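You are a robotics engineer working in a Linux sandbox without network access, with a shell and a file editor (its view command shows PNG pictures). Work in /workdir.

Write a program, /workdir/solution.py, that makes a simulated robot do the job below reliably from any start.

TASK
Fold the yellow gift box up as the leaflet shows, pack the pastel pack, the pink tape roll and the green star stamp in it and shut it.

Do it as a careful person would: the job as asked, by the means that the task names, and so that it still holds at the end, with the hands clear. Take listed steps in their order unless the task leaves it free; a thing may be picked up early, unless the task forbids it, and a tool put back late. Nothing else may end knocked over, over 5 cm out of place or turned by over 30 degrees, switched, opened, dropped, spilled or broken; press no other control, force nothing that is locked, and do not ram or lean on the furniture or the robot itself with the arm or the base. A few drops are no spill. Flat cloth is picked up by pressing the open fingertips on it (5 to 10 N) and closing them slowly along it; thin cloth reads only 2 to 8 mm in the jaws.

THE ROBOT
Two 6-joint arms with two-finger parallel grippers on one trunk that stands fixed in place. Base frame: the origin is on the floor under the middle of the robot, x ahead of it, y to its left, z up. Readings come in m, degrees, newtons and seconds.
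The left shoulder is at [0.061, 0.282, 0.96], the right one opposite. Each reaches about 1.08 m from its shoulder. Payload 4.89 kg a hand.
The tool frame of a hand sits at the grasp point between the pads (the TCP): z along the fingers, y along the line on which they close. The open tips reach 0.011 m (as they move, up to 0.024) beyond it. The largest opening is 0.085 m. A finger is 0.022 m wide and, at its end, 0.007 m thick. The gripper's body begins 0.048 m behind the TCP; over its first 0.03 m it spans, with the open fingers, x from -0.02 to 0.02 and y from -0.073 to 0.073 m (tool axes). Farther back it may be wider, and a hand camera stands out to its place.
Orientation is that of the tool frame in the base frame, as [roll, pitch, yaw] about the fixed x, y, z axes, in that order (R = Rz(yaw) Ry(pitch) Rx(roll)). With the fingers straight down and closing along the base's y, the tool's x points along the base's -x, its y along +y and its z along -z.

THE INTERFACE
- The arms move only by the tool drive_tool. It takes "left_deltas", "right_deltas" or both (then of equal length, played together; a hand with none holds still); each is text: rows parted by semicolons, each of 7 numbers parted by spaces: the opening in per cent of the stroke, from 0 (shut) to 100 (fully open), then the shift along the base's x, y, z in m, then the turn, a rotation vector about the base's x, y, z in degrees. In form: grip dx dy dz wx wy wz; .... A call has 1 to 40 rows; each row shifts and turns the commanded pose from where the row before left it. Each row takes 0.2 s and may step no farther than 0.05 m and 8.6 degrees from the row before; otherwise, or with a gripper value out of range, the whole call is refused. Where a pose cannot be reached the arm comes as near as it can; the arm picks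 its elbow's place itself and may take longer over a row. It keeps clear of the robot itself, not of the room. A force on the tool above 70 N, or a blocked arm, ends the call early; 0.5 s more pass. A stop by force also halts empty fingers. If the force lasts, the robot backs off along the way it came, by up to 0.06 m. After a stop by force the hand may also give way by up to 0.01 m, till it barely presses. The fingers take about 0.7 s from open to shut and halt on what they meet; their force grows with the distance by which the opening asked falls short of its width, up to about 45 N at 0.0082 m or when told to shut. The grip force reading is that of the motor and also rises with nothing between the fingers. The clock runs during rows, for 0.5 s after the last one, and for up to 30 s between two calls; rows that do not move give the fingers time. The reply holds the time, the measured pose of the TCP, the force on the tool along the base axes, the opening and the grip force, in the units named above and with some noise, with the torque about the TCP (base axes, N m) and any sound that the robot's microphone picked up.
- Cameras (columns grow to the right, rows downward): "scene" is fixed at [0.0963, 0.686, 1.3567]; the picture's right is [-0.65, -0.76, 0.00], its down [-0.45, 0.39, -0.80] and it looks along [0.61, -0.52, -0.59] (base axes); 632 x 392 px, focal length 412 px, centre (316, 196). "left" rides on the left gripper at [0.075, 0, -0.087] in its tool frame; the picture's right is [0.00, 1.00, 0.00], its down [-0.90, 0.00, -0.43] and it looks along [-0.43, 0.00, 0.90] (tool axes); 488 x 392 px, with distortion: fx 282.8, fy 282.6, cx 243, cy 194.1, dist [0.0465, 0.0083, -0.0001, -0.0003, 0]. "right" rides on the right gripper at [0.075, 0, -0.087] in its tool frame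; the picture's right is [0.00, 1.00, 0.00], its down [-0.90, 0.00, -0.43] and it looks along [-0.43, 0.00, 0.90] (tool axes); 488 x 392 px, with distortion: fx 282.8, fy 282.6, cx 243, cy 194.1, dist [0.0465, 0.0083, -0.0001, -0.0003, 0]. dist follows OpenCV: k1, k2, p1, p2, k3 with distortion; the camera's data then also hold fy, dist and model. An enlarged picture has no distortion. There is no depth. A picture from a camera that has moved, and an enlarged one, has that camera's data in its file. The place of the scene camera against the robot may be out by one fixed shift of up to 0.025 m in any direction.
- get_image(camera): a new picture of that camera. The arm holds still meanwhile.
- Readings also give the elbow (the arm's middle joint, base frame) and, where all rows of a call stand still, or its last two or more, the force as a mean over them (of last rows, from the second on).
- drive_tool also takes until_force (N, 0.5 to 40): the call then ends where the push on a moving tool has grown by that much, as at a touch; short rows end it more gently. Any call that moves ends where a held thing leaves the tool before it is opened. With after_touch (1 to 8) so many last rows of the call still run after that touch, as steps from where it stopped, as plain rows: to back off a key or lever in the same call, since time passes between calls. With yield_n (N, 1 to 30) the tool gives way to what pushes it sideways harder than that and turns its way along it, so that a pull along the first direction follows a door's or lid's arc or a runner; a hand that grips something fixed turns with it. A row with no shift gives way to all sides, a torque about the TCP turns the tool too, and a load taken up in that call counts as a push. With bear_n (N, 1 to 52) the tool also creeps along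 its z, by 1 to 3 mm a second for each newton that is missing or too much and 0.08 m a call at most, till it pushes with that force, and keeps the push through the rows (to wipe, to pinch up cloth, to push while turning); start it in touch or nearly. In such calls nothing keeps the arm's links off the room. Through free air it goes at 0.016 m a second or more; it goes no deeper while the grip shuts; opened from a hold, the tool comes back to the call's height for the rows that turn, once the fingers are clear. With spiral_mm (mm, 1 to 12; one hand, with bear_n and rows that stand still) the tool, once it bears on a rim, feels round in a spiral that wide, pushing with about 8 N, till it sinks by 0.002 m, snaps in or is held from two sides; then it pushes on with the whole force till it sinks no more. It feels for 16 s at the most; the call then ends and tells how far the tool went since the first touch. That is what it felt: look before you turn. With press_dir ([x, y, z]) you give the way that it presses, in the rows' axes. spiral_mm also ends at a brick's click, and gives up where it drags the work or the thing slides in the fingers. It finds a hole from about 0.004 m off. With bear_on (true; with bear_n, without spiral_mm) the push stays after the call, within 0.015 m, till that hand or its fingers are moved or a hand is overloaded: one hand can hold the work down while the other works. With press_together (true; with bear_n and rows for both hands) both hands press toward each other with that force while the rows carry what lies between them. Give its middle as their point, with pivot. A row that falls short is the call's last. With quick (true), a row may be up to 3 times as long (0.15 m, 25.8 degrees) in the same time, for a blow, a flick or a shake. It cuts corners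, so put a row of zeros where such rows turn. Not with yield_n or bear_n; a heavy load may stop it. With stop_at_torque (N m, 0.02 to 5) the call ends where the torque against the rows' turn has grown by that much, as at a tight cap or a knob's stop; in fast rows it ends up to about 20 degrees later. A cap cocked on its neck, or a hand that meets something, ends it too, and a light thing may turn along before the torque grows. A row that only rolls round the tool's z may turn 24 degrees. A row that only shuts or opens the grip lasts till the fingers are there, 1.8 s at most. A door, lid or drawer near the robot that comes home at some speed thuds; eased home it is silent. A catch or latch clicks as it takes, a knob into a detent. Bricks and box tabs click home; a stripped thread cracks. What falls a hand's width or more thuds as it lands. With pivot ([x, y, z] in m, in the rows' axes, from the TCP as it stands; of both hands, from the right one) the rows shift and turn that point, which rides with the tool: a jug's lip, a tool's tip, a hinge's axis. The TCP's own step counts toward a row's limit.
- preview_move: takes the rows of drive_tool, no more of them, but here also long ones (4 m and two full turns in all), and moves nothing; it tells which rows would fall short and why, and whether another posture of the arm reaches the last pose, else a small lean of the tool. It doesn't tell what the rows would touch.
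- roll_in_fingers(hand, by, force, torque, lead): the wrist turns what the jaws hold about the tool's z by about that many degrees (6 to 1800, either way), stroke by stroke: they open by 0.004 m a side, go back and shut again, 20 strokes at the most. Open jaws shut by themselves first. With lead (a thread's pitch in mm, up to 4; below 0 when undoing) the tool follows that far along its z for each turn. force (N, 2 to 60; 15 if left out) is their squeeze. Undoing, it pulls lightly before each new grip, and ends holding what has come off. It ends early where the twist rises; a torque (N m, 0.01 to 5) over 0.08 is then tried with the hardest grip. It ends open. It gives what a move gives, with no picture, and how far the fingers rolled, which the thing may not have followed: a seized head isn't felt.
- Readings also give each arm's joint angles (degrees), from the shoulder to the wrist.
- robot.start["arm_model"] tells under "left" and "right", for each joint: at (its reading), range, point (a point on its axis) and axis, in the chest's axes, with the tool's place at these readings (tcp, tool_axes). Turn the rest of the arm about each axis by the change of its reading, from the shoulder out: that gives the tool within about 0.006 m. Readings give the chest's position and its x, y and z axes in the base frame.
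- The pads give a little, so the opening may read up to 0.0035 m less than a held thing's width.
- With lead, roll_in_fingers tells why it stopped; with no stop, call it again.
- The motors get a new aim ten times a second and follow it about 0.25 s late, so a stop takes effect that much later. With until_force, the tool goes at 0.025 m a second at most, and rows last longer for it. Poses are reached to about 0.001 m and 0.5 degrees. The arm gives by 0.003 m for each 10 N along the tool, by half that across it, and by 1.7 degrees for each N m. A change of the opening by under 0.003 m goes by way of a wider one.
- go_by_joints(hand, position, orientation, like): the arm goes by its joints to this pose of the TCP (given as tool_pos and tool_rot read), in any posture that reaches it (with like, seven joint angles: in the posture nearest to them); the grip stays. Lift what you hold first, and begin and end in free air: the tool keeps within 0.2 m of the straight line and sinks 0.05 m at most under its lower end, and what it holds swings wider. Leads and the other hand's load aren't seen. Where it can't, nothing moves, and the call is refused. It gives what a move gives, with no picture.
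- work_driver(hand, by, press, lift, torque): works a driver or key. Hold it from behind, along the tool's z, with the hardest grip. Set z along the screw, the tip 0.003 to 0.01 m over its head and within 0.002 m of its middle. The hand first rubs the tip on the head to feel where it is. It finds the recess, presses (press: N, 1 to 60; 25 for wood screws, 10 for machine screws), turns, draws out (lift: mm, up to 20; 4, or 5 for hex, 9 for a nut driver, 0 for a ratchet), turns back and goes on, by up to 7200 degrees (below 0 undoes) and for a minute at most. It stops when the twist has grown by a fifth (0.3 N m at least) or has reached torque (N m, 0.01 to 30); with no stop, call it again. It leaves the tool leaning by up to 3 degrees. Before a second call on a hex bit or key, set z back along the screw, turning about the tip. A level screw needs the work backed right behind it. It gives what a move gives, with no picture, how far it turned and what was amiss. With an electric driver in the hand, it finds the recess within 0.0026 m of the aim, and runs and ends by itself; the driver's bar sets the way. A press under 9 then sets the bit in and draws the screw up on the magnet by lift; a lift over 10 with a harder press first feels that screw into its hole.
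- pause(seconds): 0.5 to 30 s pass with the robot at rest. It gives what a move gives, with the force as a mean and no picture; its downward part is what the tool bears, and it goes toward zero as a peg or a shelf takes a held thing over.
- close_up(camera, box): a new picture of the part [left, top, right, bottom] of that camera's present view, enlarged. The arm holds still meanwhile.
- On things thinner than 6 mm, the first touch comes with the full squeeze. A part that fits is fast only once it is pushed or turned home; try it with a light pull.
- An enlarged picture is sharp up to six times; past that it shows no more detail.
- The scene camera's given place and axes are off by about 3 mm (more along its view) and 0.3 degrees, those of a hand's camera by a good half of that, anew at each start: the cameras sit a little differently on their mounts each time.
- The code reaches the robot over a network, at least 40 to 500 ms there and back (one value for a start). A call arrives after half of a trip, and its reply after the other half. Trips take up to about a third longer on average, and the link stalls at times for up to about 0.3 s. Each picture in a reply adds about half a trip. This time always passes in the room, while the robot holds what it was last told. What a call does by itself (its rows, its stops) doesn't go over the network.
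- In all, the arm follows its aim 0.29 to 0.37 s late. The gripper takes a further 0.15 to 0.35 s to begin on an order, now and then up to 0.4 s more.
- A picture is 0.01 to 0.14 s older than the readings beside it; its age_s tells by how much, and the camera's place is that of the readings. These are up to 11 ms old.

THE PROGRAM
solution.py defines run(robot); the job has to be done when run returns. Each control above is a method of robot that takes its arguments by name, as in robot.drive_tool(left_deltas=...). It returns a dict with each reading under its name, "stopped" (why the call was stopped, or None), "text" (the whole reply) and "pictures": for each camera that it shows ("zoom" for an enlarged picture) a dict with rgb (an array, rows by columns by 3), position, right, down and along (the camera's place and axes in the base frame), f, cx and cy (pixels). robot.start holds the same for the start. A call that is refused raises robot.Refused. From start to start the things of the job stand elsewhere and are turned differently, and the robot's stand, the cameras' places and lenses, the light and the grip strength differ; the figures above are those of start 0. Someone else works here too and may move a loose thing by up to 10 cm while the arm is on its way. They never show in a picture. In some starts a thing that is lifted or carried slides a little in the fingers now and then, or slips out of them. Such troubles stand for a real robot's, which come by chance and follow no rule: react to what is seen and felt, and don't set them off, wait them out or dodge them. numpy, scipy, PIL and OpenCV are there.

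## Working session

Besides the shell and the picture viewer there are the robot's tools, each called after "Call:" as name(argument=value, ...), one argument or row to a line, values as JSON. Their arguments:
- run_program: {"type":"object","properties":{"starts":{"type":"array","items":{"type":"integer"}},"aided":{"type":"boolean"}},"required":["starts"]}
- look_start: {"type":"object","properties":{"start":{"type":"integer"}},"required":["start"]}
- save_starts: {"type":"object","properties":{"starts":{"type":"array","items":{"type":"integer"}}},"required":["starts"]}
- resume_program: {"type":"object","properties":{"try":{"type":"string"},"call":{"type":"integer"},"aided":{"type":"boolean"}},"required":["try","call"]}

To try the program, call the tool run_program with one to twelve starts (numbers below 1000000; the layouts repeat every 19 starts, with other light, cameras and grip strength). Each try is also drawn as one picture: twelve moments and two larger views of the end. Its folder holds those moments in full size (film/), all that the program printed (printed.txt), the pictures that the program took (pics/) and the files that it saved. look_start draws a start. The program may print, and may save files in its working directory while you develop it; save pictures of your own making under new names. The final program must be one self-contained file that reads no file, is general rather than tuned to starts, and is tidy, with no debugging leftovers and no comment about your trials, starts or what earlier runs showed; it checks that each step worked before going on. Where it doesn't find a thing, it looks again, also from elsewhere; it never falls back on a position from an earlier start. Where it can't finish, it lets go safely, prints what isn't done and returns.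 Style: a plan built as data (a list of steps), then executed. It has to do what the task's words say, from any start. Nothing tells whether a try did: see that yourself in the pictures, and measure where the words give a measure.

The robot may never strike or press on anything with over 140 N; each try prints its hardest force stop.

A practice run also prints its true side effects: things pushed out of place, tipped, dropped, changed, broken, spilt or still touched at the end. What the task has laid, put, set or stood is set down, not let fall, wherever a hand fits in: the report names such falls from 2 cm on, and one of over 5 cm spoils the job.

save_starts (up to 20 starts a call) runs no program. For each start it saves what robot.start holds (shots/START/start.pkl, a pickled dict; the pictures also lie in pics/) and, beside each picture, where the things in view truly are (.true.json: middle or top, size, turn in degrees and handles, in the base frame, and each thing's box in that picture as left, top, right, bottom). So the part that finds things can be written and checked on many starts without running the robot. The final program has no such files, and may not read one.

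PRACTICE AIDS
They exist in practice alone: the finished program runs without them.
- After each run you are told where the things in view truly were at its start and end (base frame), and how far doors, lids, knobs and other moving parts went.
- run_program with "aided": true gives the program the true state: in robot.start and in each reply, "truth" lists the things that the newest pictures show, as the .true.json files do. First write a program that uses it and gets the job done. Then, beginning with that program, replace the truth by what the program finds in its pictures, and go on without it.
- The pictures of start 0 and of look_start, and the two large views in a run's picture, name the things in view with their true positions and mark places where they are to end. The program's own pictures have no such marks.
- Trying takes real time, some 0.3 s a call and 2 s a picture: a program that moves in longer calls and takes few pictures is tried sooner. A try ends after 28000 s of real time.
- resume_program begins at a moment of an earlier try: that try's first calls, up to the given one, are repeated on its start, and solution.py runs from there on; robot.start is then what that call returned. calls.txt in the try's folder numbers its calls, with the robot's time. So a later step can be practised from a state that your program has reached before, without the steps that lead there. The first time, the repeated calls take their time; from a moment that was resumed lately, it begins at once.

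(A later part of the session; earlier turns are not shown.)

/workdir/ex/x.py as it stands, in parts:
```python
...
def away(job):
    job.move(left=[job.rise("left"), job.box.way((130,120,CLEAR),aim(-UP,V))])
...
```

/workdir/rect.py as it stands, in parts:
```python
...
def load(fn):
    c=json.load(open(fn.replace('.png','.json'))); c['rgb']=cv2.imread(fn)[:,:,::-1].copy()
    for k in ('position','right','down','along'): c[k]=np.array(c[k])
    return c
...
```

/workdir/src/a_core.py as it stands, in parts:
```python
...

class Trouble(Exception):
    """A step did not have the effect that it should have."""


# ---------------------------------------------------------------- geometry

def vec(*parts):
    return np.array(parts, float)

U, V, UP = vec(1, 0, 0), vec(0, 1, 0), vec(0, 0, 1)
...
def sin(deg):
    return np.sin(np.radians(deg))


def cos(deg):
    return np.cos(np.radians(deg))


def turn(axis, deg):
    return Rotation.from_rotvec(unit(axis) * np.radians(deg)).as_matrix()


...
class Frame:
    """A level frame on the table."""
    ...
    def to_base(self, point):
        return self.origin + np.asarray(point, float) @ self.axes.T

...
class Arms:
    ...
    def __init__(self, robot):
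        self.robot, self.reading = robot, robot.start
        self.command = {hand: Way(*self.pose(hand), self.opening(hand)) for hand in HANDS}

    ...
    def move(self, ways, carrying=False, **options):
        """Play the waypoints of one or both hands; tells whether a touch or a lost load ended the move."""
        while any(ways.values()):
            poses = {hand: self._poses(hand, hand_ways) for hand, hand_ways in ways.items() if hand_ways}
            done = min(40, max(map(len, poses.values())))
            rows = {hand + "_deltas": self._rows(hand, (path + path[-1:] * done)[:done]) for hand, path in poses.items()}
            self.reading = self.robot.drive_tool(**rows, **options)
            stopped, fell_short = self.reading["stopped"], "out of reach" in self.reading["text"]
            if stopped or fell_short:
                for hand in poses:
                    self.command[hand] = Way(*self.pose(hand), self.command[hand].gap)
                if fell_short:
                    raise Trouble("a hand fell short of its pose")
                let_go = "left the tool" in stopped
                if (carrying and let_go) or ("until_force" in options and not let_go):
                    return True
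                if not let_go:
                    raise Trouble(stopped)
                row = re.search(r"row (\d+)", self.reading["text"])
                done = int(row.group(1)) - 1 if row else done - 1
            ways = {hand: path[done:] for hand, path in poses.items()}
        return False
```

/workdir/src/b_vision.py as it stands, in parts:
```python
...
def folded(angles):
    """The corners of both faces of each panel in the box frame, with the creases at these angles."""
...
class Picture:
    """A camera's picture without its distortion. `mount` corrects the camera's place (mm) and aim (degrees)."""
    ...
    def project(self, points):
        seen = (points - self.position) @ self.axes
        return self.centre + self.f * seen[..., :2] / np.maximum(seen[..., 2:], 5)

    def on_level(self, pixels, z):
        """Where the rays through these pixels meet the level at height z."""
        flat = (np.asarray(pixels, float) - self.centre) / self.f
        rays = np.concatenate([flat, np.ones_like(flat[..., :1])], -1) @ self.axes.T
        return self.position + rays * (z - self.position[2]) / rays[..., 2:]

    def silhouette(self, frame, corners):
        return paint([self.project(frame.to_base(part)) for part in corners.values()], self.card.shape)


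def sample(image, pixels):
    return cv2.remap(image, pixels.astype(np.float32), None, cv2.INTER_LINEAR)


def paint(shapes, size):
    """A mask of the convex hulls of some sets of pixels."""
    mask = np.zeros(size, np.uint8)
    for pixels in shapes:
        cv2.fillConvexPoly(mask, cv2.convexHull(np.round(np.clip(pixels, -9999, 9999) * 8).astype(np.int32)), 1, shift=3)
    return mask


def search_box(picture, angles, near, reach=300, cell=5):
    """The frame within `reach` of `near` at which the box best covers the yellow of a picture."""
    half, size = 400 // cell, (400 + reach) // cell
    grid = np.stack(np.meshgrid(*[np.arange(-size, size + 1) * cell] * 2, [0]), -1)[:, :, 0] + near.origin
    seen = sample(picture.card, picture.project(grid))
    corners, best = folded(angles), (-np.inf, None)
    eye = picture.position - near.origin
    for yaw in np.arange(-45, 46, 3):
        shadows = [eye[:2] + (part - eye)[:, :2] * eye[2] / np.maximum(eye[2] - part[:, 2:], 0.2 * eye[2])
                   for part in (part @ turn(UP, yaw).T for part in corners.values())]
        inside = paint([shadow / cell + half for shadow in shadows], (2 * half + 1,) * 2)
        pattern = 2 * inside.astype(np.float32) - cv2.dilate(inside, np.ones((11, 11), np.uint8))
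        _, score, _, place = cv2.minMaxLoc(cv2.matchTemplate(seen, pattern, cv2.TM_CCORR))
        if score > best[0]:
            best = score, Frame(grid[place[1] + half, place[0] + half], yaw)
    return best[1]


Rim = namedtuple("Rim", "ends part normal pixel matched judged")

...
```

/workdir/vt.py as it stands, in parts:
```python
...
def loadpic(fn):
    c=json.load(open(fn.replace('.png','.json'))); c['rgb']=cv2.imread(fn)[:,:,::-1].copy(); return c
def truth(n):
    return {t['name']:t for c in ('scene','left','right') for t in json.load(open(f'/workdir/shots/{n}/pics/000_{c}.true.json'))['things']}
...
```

View /workdir/tmp/a.png

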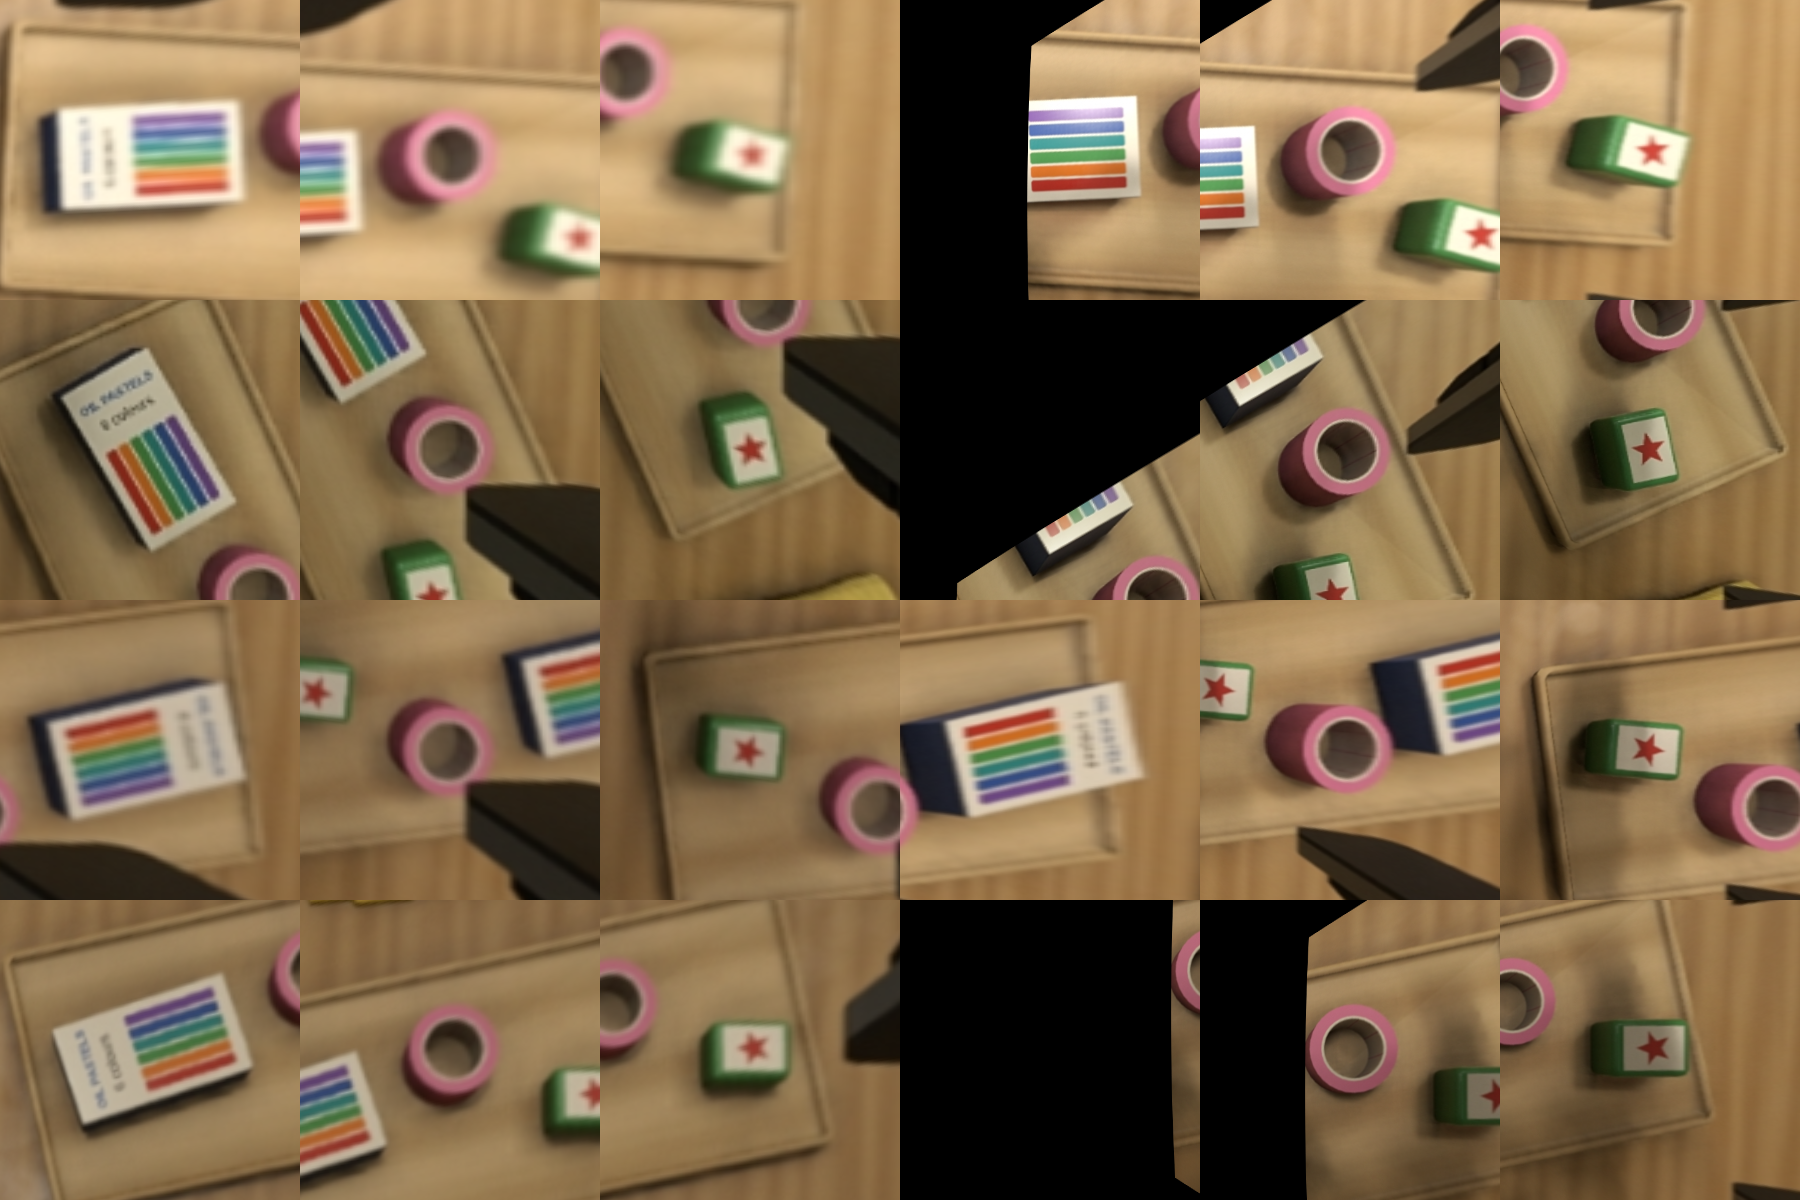

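```bash
cd /workdir && python3 - <<'EOF'
exec(open('vt.py').read())
np.set_printoptions(precision=2,linewidth=220)
from collections import defaultdict
S=defaultdict(list)
for n in range(38):
    T=truth(n)
    for cam in ('right','left'):
        p=Picture(loadpic(f'shots/{n}/pics/000_{cam}.png')); f=p.rgb.astype(np.float32)+1
        r,g,b=f.transpose(2,0,1); wood=(g/r>.65)&(g/r<.92)&(b/g>.48)&(b/g<.72)&(g>60); w=np.median((b/g)[wood]); wr=np.median((g/r)[wood]); wg=np.median(g[wood])
        seen={t['name'] for t in json.load(open(f'shots/{n}/pics/000_{cam}.true.json'))['things']}
        for k in ('pastel pack','pink tape roll','green star stamp'):
            if k not in seen: continue
            c=np.array(T[k]['centre'])*1e3; c[2]=T[k]['foot_top_z'][1]*1e3
            gr=np.stack(np.meshgrid(np.arange(-60,60,1.),np.arange(-60,60,1.),[0]),-1)[:,:,0]
            px=sample(f,p.project(Frame(c,T[k]['yaw']).to_base(gr))); x,y=abs(gr[...,0]),abs(gr[...,1]); rad=np.hypot(x,y)
            if (px[(x<25)&(y<25)].max(1)<45).mean()>.05: continue
            def add(name,m,key,q):
                a=px[m]; a=a[np.argsort(key(a))][int(len(a)*q[0]):int(len(a)*q[1])].mean(0); S[name].append((a[2]/a[1],a[2]/a[1]/w,a[1]/a[0],a[1]/a[0]/wr,a[1]/wg))
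            if k[0:2]=='pa': add('white',(x<24)&(y<44),lambda a:a[:,1],(.6,.8)); add('tray',(x>36)&(x<46)&(y<30),lambda a:a[:,2]/a[:,1],(.5,.7))
            if k[0:2]=='pi': add('pink',(rad<26),lambda a:a[:,1]/a[:,0],(.1,.35))
            if k[0]=='g': add('green',(x<20)&(y<26),lambda a:-a[:,1]/a[:,0],(.05,.2)); add('label',(x<12)&(y<17),lambda a:a[:,1],(.6,.8))
for k,v in S.items():
    v=np.array(v); print(k,len(v)); 
    for i,nm in enumerate(('b/g','b/g/w','g/r','g/r/w','bright')): print('    ',nm,np.percentile(v[:,i],[0,5,50,95,100]))
EOF
```

```text
white 35
     b/g [0.79 0.83 0.88 0.94 0.99]
     b/g/w [1.28 1.32 1.38 1.46 1.57]
     g/r [0.85 0.9  0.95 0.99 1.  ]
     g/r/w [1.12 1.16 1.2  1.24 1.29]
     bright [1.44 1.54 1.71 1.94 2.28]
tray 35
     b/g [0.62 0.65 0.7  1.   1.13]
     b/g/w [1.02 1.04 1.1  1.55 1.81]
     g/r [0.74 0.79 0.85 0.91 1.01]
     g/r/w [1.02 1.03 1.06 1.16 1.25]
     bright [0.17 0.18 1.28 1.41 1.58]
pink 39
     b/g [0.94 0.96 1.03 1.08 1.11]
     b/g/w [1.49 1.5  1.62 1.72 1.73]
     g/r [0.55 0.59 0.64 0.68 0.69]
     g/r/w [0.73 0.76 0.8  0.85 0.86]
     bright [0.76 0.89 1.06 1.16 1.2 ]
green 41
     b/g [0.47 0.51 0.57 0.66 0.68]
     b/g/w [0.75 0.79 0.91 1.04 1.07]
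     g/r [1.1  1.16 1.29 1.47 1.57]
     g/r/w [1.43 1.46 1.67 1.81 2.  ]
     bright [0.73 0.76 0.93 1.16 1.27]
label 41
     b/g [0.8  0.82 0.86 0.9  0.92]
     b/g/w [1.25 1.3  1.35 1.42 1.44]
     g/r [0.9  0.92 0.95 1.   1.01]
     g/r/w [1.14 1.17 1.22 1.27 1.32]
     bright [1.58 1.6  1.79 1.97 2.16]<stdin>:19: RuntimeWarning: invalid value encountered in divide
```

```bash
cd /workdir && python3 - <<'EOF'
s=open('src/b_vision.py').read()
a=s.index('def search_box'); b=s.index('Rim = namedtuple')
s=s[:a]+'''def search(picture, evidence, parts, near, reach, cell, yaws):
    """Where within `reach` of the frame `near` a thing of convex parts best covers the evidence in a picture.

    Gives the frame, and a score that is 1 when the evidence fills the thing's outline and ends there.
    """
    half = int(max(np.linalg.norm(part[:, :2], axis=1).max() + part[:, 2].max() for part in parts) / cell) + 8
    steps = np.arange(-half - int(reach / cell), half + int(reach / cell) + 1) * cell
    grid = np.stack(np.meshgrid(steps, steps, [0]), -1)[:, :, 0] + near.origin
    seen, eye, best = sample(evidence, picture.project(grid)), picture.position - near.origin, (near, -1)
    for yaw in yaws:
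        shadows = [eye[:2] + (part - eye)[:, :2] * eye[2] / np.maximum(eye[2] - part[:, 2:], 0.2 * eye[2])
                   for part in (part @ turn(UP, yaw).T for part in parts)]
        inside = paint([shadow / cell + half for shadow in shadows], (2 * half + 1,) * 2)
        around = cv2.dilate(inside, np.ones((11, 11), np.uint8)) - inside
        pattern = (inside / inside.sum() - around / max(1, around.sum())) / 2
        _, score, _, place = cv2.minMaxLoc(cv2.matchTemplate(seen, pattern.astype(np.float32), cv2.TM_CCORR))
        if score > best[1]:
            best = Frame(grid[place[1] + half, place[0] + half], yaw), score
    return best


def search_box(picture, angles, near):
    return search(picture, picture.card, list(folded(angles).values()), near, 300, 5, range(-45, 46, 3))[0]


'''+s[b:]
s+='''

# ---------------------------------------------------------------- the things to pack

# `colour` is the one that gives a thing away, and `share` is how much of its outline that fills at the least.
Thing = namedtuple("Thing", "name size round colour share")
PACK = Thing("pastel pack", (90, 50, 16), False, "white or blue", 0.45)
TAPE = Thing("pink tape roll", (44, 44, 16), True, "pink", 0.35)
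STAMP = Thing("green star stamp", (40, 30, 18), False, "green", 0.15)

# How a thing lies: its frame has u along its length, and `size` is its length, width and height as it lies.
Sighting = namedtuple("Sighting", "frame size score")


def colours(picture):
    """Masks of the things' colours, judged against the wood of the table, and of all that is not wood or card."""
    red, green, blue = cv2.GaussianBlur(picture.rgb.astype(np.float32) + 1, (0, 0), 0.7).transpose(2, 0, 1)
    bluish, greenish = blue / green, green / red
    wood = (abs(greenish - 0.78) < 0.14) & (abs(bluish - 0.6) < 0.12) & (green > 50)
    bluish = bluish / (np.median(bluish[wood]) if wood.mean() > 0.03 else 0.62)
    greenish = greenish / (np.median(greenish[wood]) if wood.mean() > 0.03 else 0.78)
    navy = (blue > 1.25 * red) & (blue > 20)
    lit = (np.maximum(red, green) > 58) | navy | (green > 1.3 * red) & (green > 25)
    masks = {"white or blue": (bluish > 1.22) & (greenish > 1.03),
             "pink": (bluish > 1.4) & (greenish > 0.55) & (greenish < 0.97),
             "green": (bluish < 1.25) & (greenish > 1.35),
             "any": (bluish > 1.22) | (greenish > 1.25) | (greenish < 0.78)}
    return {name: (mask & lit).astype(np.uint8) for name, mask in masks.items()}, lit


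def resting_shapes(thing):
    """Size and corners of a thing for each way in which it can lie, the flat way first."""
    length, width, height = thing.size
    if thing.round:
        ring = np.array([(length / 2 * cos(a), length / 2 * sin(a), z) for a in range(0, 360, 20) for z in (0, height)])
        return [(thing.size, ring), ((length, height, length), ring[:, (0, 2, 1)] + (0, -height / 2, length / 2))]
    cube = np.array([(x, y, z) for x in (-0.5, 0.5) for y in (-0.5, 0.5) for z in (0, 1)])
    return [(size, cube * size) for size in (thing.size, (length, height, width), (width, height, length))]


def sight(picture, thing, level):
    """The best sighting of a thing that rests at about this level, or None."""
    masks, lit = colours(picture)
    own = masks[thing.colour]
    blobs = [cv2.convexHull(contour)[:, 0] for contour in cv2.findContours(
        cv2.morphologyEx(own, cv2.MORPH_CLOSE, np.ones((5, 5), np.uint8)), cv2.RETR_EXTERNAL, cv2.CHAIN_APPROX_SIMPLE)[0]]
    best = None
    for blob in blobs:
        outline = picture.on_level(blob, level + thing.size[2] / 2)
        area = cv2.contourArea(outline[:, :2].astype(np.float32)) / (thing.size[0] * thing.size[1])
        middle = (outline.min(0) + outline.max(0)) / 2
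        if len(blob) < 4 or not 0.15 < area < 3 or not 0 < (middle - picture.position) @ picture.axes[:, 2] < 1200:
            continue
        filled = paint([blob], own.shape) | (own if thing.round else masks["any"])
        evidence = np.where(filled, 1, np.where(lit, -1, 0)).astype(np.float32)
        for rank, (size, corners) in enumerate(resting_shapes(thing)):
            yaws = [0] if thing.round and not rank else range(-90, 90, 5)
            frame, score = search(picture, evidence, [corners], Frame((*middle[:2], level), 0), 24, 1.2, yaws)
            score -= 0.04 * bool(rank)
            inside = paint([picture.project(frame.to_base(corners))], own.shape) > 0
            if score > (best.score if best else 0.62) and own[inside].mean() > thing.share:
                best = Sighting(frame, size, score)
    return best
'''
open('src/b_vision.py','w').write(s)
EOF
cat > it.py <<'EOF'
exec(open('vt.py').read())
import sys
def test(fn,T,seen=None):
    p=Picture(loadpic(fn)); out=''; bad=False
    for th in (PACK,TAPE,STAMP):
        t0=time.time(); s=sight(p,th,745); t=T[th.name]; c=np.array(t['centre'])*1e3
        px=p.project(c); vis=(px>15).all() and (px<np.array(p.card.shape[::-1])-15).all() and sample(p.rgb,px[None,None])[0,0].max()>50
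        if s is None: out+=' | -' +('MISS' if vis else ''); continue
        e=(s.frame.origin-c)[:2]; dy=0 if th.round else (s.frame.yaw-t['yaw']-90+90)%180-90
        out+=' | %s%+.0f s%.2f%s%s'%(np.round(e).astype(int),dy,s.score,'' if s.size==th.size else ' SIDE',' BAD' if np.linalg.norm(e)>(25 if 'scene' in fn else 9) or abs(dy)>15 else '')
    return ' '.join(out.split())
if __name__=='__main__':
  for n in (0,3,8,12):
    for fn in sorted(glob.glob(f'runs/034_start{n}/pics/*_right.png'))[1:]: print(n,fn[-13:-10],test(fn,truth(n)))
  for n in range(38):
    o=test(f'shots/{n}/pics/000_right.png',truth(n))
    if n<6 or 'MISS' in o or 'BAD' in o or 'SIDE' in o: print(n,o)
EOF
time python3 it.py
```

```text
0 003 | [ 2 -1]+2 s0.85 | [ 3 -2]+0 s0.88 | [ 3 -2]+10 s0.74
0 007 | [ 0 -1]+2 s0.89 | [ 3 -1]+0 s0.94 | [ 4 -1]+5 s0.83
0 010 | -MISS | [1 0]+0 s0.94 | [2 0]+5 s0.82
3 003 | [0 0]+0 s0.90 | [0 0]+0 s0.88 | [ 2 -1]+8 s0.79
3 007 | [-1 1]+0 s0.88 | [1 0]+0 s0.92 | [2 0]+13 s0.66
3 010 | - | [-1 0]+0 s0.88 | [-4 -1]-2 s0.78
8 003 | [0 0]+2 s0.85 | [ 1 -1]+0 s0.88 | [-2 -1]-5 s0.82
8 007 | [0 1]+2 s0.92 | - | -
8 010 | [2 1]+2 s0.84 | [1 1]+0 s0.92 | [-5 0]+0 s0.80
12 003 | [2 2]+2 s0.92 | [2 2]+0 s0.88 | [1 1]+0 s0.77
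12 007 | [2 1]+2 s0.93 | [5 2]+0 s0.91 | [7 1]+0 s0.85
12 010 | - | [3 2]+0 s0.86 | [0 1]+5 s0.77
0 | [ 1 -2]-3 s0.74 | [ 3 -3]+0 s0.87 | [ 3 -2]+5 s0.71
1 | [ 1 -2]+0 s0.92 | [ 3 -2]+0 s0.87 | [ 0 -1]+8 s0.78
2 | [0 2]+0 s0.87 | - | [3 1]+13 s0.73
3 | [0 1]+0 s0.89 | [1 1]+0 s0.86 | [ 1 -1]-12 s0.73
4 | [2 0]+2 s0.91 | [1 1]+0 s0.91 | [-2 -4]+0 s0.76 SIDE
5 | [0 3]-2 s0.93 | [1 3]+0 s0.89 | [2 1]+6 s0.78
7 | [1 2]+2 s0.79 | [3 0]+0 s0.92 | [-2 0]+0 s0.85 SIDE
14 | [-266 -135]+75 s0.72 BAD | [2 1]+0 s0.89 | [-1 -2]-2 s0.79 SIDE
17 | [-364 -146]+8 s0.67 BAD | [-1 -1]+0 s0.82 | [-6 -1]+1 s0.72
18 | -MISS | [1 2]+0 s0.88 | [-2 -2]-1 s0.79 SIDE
20 | [-3 -2]+0 s0.89 | [-2 -2]+0 s0.89 | [-7 -1]+3 s0.81 SIDE
26 | [-268 -121]-13 s0.66 BAD | [ 3 -4]+0 s0.83 | [ 3 -5]+5 s0.72
27 | -MISS | [2 3]+0 s0.86 | [0 2]-5 s0.78
36 | [-313 -143]-27 s0.79 BAD | [2 0]+0 s0.84 | [1 0]+1 s0.75
real	0m46.661s
user	0m46.546s
sys	0m0.244s
```

```bash
cd /workdir && cat > iv.py <<'EOF'
exec(open('vt.py').read())
import sys
rows=[]
for fn in sys.argv[1:]:
    p=Picture(loadpic(fn)); m,lit=colours(p); im=p.rgb[:,:,::-1].copy()
    cl=np.zeros_like(im); cl[lit]=(60,90,120); cl[m['any']>0]=(0,0,255); cl[m['white or blue']>0]=(255,255,255); cl[m['pink']>0]=(255,0,255); cl[m['green']>0]=(0,200,0)
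    for th in (PACK,TAPE,STAMP):
        s=sight(p,th,745)
        if s:
            c=dict(resting_shapes(th))[s.size]; h=cv2.convexHull(np.round(p.project(s.frame.to_base(c))*8).astype(np.int32))
            for i in (im,cl): cv2.polylines(i,[h],True,(255,255,0),1,cv2.LINE_AA,3)
    rows.append(np.vstack([im,cl]))
cv2.imwrite('tmp/a.png',np.hstack(rows))
EOF
python3 iv.py runs/034_start3/pics/007_right.png runs/034_start12/pics/007_right.png shots/36/pics/000_right.png shots/20/pics/000_right.png
```

```text
(no output)
```

View /workdir/tmp/a.png

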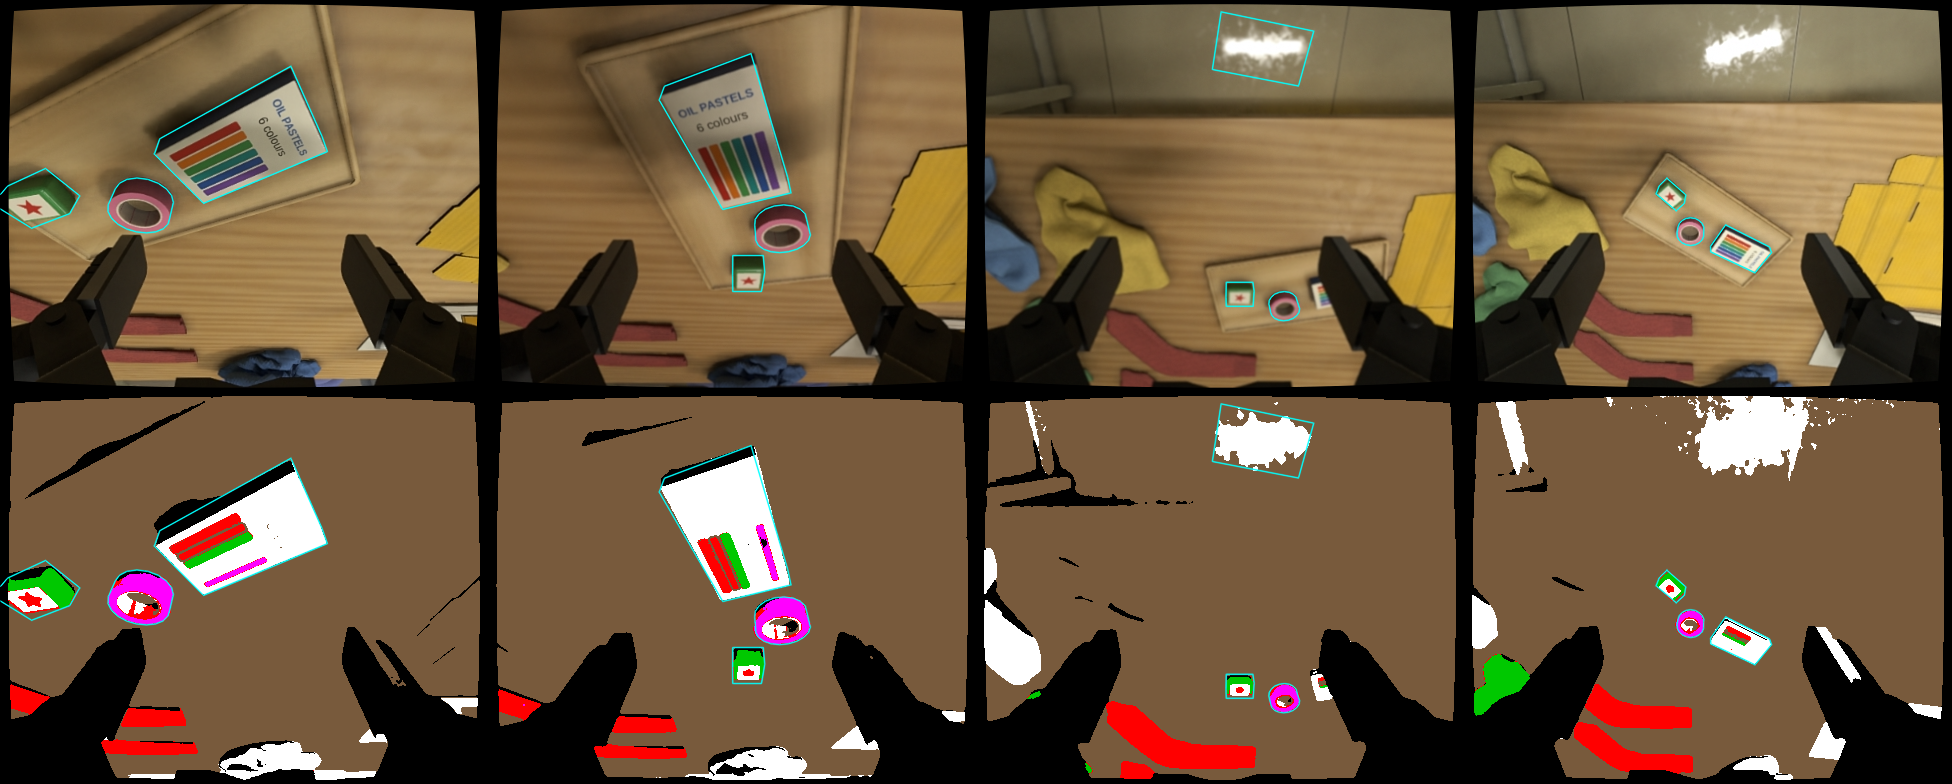

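```bash
cd /workdir && python3 - <<'EOF'
s=open('src/b_vision.py').read()
s=s.replace('''# `colour` is the one that gives a thing away, and `share` is how much of its outline that fills at the least.
Thing = namedtuple("Thing", "name size round colour share")
PACK = Thing("pastel pack", (90, 50, 16), False, "white or blue", 0.45)
TAPE = Thing("pink tape roll", (44, 44, 16), True, "pink", 0.35)
STAMP = Thing("green star stamp", (40, 30, 18), False, "green", 0.15)
''','''# `shows` tells how much of a thing's outline each colour fills at the least; the first one gives it away.
Thing = namedtuple("Thing", "name size round bevel shows")
PACK = Thing("pastel pack", (90, 50, 16), False, 0, {"white or blue": 0.45, "green or blue": 0.06})
TAPE = Thing("pink tape roll", (44, 44, 16), True, 0, {"pink": 0.35})
STAMP = Thing("green star stamp", (40, 30, 18), False, 2.5, {"green": 0.15})
''')
s=s.replace('''"green": (bluish < 1.25) & (greenish > 1.35),''','''"green": (bluish < 1.25) & (greenish > 1.35),
             "green or blue": (greenish > 1.4) | navy,''')
s=s.replace('''    cube = np.array([(x, y, z) for x in (-0.5, 0.5) for y in (-0.5, 0.5) for z in (0, 1)])
    return [(size, cube * size) for size in (thing.size, (length, height, width), (width, height, length))]
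''','''    cube = np.array([(x, y, z) for x in (-0.5, 0.5) for y in (-0.5, 0.5) for z in (-0.5, 0.5)])
    return [(size, np.vstack([cube * (size - 2 * thing.bevel * cut) for cut in 1 - np.eye(3)]) + UP * size[2] / 2)
            for size in (thing.size, (length, height, width), (width, height, length))]
''')
s=s.replace("own = masks[thing.colour]","own = masks[next(iter(thing.shows))]")
s=s.replace("own[inside].mean() > thing.share:","all(masks[colour][inside].mean() > share for colour, share in thing.shows.items()):")
s=s.replace("score -= 0.04 * bool(rank)","score -= 0.05 * bool(rank)")
open('src/b_vision.py','w').write(s)
EOF
time python3 it.py
```

```text
0 003 | [ 2 -1]+2 s0.85 | [ 3 -2]+0 s0.88 | [ 2 -2]+5 s0.83
0 007 | [ 0 -1]+2 s0.89 | [ 3 -1]+0 s0.94 | [ 4 -1]+0 s0.89
0 010 | -MISS | [1 0]+0 s0.94 | [3 0]+0 s0.90
3 003 | [0 0]+0 s0.90 | [0 0]+0 s0.88 | [2 0]+3 s0.87
3 007 | [-1 1]+0 s0.88 | [1 0]+0 s0.92 | [2 0]+3 s0.73
3 010 | - | [-1 0]+0 s0.88 | [-1 1]-2 s0.80
8 003 | [0 0]+2 s0.85 | [ 1 -1]+0 s0.88 | [-2 -1]+0 s0.88
8 007 | [0 1]+2 s0.92 | - | -
8 010 | [2 1]+2 s0.84 | [1 1]+0 s0.92 | [-2 1]+0 s0.82
12 003 | [2 2]+2 s0.92 | [2 2]+0 s0.88 | [3 2]+5 s0.84
12 007 | [2 1]+2 s0.93 | [5 2]+0 s0.91 | [4 1]+0 s0.90
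12 010 | - | [3 2]+0 s0.86 | [1 1]+0 s0.81
0 | [ 1 -2]-3 s0.74 | [ 3 -3]+0 s0.87 | [ 3 -2]+5 s0.80
1 | [ 1 -2]+0 s0.92 | [ 3 -2]+0 s0.87 | [ 1 -1]+3 s0.87
2 | [0 2]+0 s0.87 | - | [3 1]+3 s0.83
3 | [0 1]+0 s0.89 | [1 1]+0 s0.86 | [ 1 -1]-2 s0.82
4 | [2 0]+2 s0.91 | [1 1]+0 s0.91 | [-1 0]+0 s0.85
5 | [0 3]-2 s0.93 | [1 3]+0 s0.89 | [2 2]+1 s0.86
14 | -MISS | [2 1]+0 s0.89 | [2 0]-2 s0.85
16 | -MISS | [-2 0]+0 s0.83 | [-2 -2]+0 s0.85
18 | -MISS | [1 2]+0 s0.88 | [0 2]-1 s0.85
27 | -MISS | [2 3]+0 s0.86 | [0 2]+0 s0.86
37 | -MISS | [-2 4]+0 s0.90 | [-2 3]-1 s0.89
real	0m49.227s
user	0m48.974s
sys	0m0.236s
```

```bash
cd /workdir
mkdir -p bak/pre && cp -r src dev.py bak/pre/
python3 - <<'EOF'
s=open('src/a_core.py').read()
s=s.replace('''class Trouble(Exception):
    """A step did not have the effect that it should have."""
''','''class Trouble(Exception):
    """A step did not have the effect that it should have."""


def require(condition, trouble):
    if not condition:
        raise Trouble(trouble)
''')
s=s.replace('''        self.robot, self.reading = robot, robot.start
''','''        self.robot, self.reading, self.clicks = robot, robot.start, 0
''')
s=s.replace('''            stopped, fell_short = self''','''            self.clicks += "".join(re.findall(r"heard:.*", self.reading["text"])).count("click")
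            stopped, fell_short = self''')
s=s.replace('''                if fell_short:
                    raise Trouble("a hand fell short of its pose")
''','''                require(not fell_short, "a hand fell short of its pose")
''').replace('''                if not let_go:
                    raise Trouble(stopped)
''','''                require(let_go, stopped)
''')
open('src/a_core.py','w').write(s)
s=open('src/b_vision.py').read()
s=s.replace('''

# ---------------------------------------------------------------- the things to pack''','''

def read_crease(picture, frame, angles, name):
    """The angle of a crease that explains the yellow best; of those that do so alike, the nearest to the expected."""
    def merit(angle):
        covered = picture.silhouette(frame, folded({**angles, name: angle}))
        return np.sum(picture.card * covered) - 4 * abs(angle - angles[name])

    return max(angles[name] + np.arange(-120, 41, 2), key=merit)


# ---------------------------------------------------------------- the things to pack''')
open('src/b_vision.py','w').write(s)
EOF
grep -rh "heard" runs/02[3-6]*/printed.txt | head -3; grep -rh "stopped\|STOP\|Stopped" runs/0[123]*/printed.txt | cut -c1-260 | sort | uniq | head -8
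```

```text
#98 t239 r[-2.9 -87.6 54.4] F[-0.9 -0.7 7.2] e[-2.8 0.5 3.4] w0.0 heard: click, click
#141 t350 l[4.8 7. 153.3] F[2.1 2.9 3.9] e[4.7 26.9 38.3] w0.0 stops so far: 1, the hardest at 82 N stopped in row 2 (left hand): the force on the tool passed its limit at 82 N (the readings are from after the stop); the commanded pose is now the measured one
#36 t96 l[78.3 124.9 29. ] F[-0.7 0.1 0.9] e[7.8 55.6 2. ] w0.1 stops so far: 1, the hardest at 70 N stopped in row 17 (right hand): the force on the tool passed its limit at 70 N (the readings are from after the stop); the commanded pose is now the measured o
#75 t198 r[12.4 -91.4 57. ] F[-1.5 -0.8 9.7] e[2.3 1.4 -53.3] w33.8 stopped in row 2 (right hand): the held thing left the tool; the commanded pose is now the measured one
#89 t224 r[8.5 -80.6 29.7] F[-0.4 1. 3.1] e[-1.8 2. 2.7] w32.7 stopped in row 3 (right hand): the held thing left the tool; the commanded pose is now the measured one
TROUBLE stopped in row 17 (right hand): the force on the tool passed its limit at 70 N (the readings are from after the stop); the commanded pose is now the measured one
TROUBLE stopped in row 2 (left hand): the force on the tool passed its limit at 82 N (the readings are from after the stop); the commanded pose is now the measured one
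TROUBLE stopped in row 2 (right hand): the held thing left the tool; the commanded pose is now the measured one
TROUBLE stopped in row 3 (right hand): the held thing left the tool; the commanded pose is now the measured one
```

```bash
cd /workdir && grep -h -A3 "== near_side\|== far_side" runs/0{13,14,15,16,19,20}*/printed.txt | cut -c1-130 | grep -v "^--" | head -30; cat runs/020*/printed.txt | cut -c1-150 | head -60
```

```text
== near_side #0 rt0
#1 t7 l[-170.1 60.2 110.3] F[-0.1 0.6 0.2] e[-0.1 0.2 0.3] w0.0 r[18. -40.1 3.4] F[5.5 3.7 26.8] e[4.2 1.9 16.3] w0.0
#2 t9 r[17.9 -40.1 3.3] F[1.9 -1.7 37.4] e[4.6 0.7 22.5] w0.0
#3 t10 r[17.9 -40.1 3.3] F[7.4 0.9 40.4] e[6. 1.1 23.7] w0.0
== far_side #18 rt57
#19 t48 l[170.6 59.9 108.7] F[0.1 0. 0.5] e[0.6 0. -1.3] w0.2
#20 t52 r[-16.1 -40.7 3.4] F[-3.1 1.5 28.3] e[-0.1 2.3 16.4] w0.0
#21 t54 r[-16.1 -40.6 3.3] F[-10.7 -3.2 39.9] e[-1.3 1.8 21.9] w0.0
== near_side #0 rt0
#1 t7 l[-170.1 60.2 110.3] F[-0.1 0.6 0.2] e[-0.1 0.2 0.3] w0.0 r[17.8 -40.2 3.4] F[5.6 3.5 26.8] e[4.2 1.8 16.3] w0.0
#2 t9 r[17.8 -40.2 3.3] F[4.5 0.6 37. ] e[4.5 0.6 22.5] w0.0
#3 t13 l[-163.2 24.9 0.2] F[-15.2 -2.4 8.7] e[-5.6 -0.1 2.7] w0.0
== far_side #19 rt95
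#20 t53 l[170.9 60.5 108.7] F[0.8 0.4 0.3] e[0.9 0.4 -1.3] w0.0
#21 t57 r[-15.6 -41. 3.3] F[-2.5 0.5 30.4] e[0.4 2. 16.3] w0.0
#22 t59 r[-15.5 -41. 3.3] F[-7.5 0.2 37.8] e[-0.9 1.8 20.8] w0.0
== near_side #0 rt0
#1 t7 l[-170. 60.3 109.8] F[-0.1 0.6 0.2] e[0. 0.3 -0.2] w0.0 r[17.8 -40.3 3.4] F[6.8 2.1 26.8] e[4.1 1.7 16.3] w0.0
#2 t9 r[17.7 -40.3 3.3] F[1.9 -1.7 37.5] e[4.1 0.9 22.5] w0.0
#3 t10 r[17.7 -40.4 3.3] F[3.7 0.2 39.1] e[5.5 1.4 23.6] w0.0
== far_side #21 rt92
#23 t62 r[-15.5 -40.6 3.3] F[-3.6 2.2 31.5] e[0.5 2.3 16.3] w0.0
#24 t63 r[-15.5 -40.7 3.4] F[-7.3 -0.4 37.8] e[-0.5 1.6 20.3] w0.0
#25 t68 l[163.4 -0.5 0.1] F[18.4 -1.2 1.1] e[5.6 -0.5 2.6] w0.1
== exp #35 rt0
[ 0.1  0.3 -0.5] [-6.9 -2.8 37.1] [-14.9 -40.8   3.4] [110.2 133.3  26.3]
[-0.  1.  0.] [-6.3 -2.9 37.1] [-14.8 -40.8   3.4] [102.  134.3  25.4]
[ 0.9  0.  -0.3] [-7.2 -1.7 36.5] [-14.8 -40.8   3.4] [ 92.5 133.4  25.5]
[0.9 1.4 0. ] [-5.7 -1.7 36.8] [-14.8 -40.7   3.4] [ 84.4 129.5  25.9]
#41 t98 l[76.6 124.6 25.7] F[2.3 1.8 -0.5] e[0.9 -0.1 -1.3] w0.0
[ 2.3  1.8 -0.5] [-5.4 -1.9 36.9] [-14.8 -40.7   3.4] [ 76.6 124.6  25.7]
[ 0.7  0.3 -0.6] [-6.  -0.9 39. ] [-14.8 -40.7   3.4] [ 68.2 116.   25.6]
#43 t101 l[64.4 106.2 26.4] F[0.7 1.9 0.4] e[-0. -0.4 -0.6] w0.0
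[0.7 1.9 0.4] [-5.7 -2.9 37.9] [-14.7 -40.7   3.4] [ 64.4 106.2  26.4]
[ 0.3  1.3 -0.1] [-5.8 -1.9 37.1] [-14.7 -40.7   3.4] [61.6 97.6 26. ]
[0.3 1.1 0. ] [-5.5 -2.4 36.7] [-14.7 -40.7   3.4] [62.4 88.8 25.8]
[-0.5  1.5 -0.2] [-5.6 -1.8 36.9] [-14.7 -40.7   3.4] [64.2 78.3 26.1]
[-0.4  1.   0.3] [-6.  -1.4 37.9] [-14.6 -40.7   3.4] [70.1 68.7 26. ]
  >  off[-0.9 -0. ] yaw+0.6 tilt0 lfe=-32 ls=90 rbe=148 rfe=-30 rs=86
```

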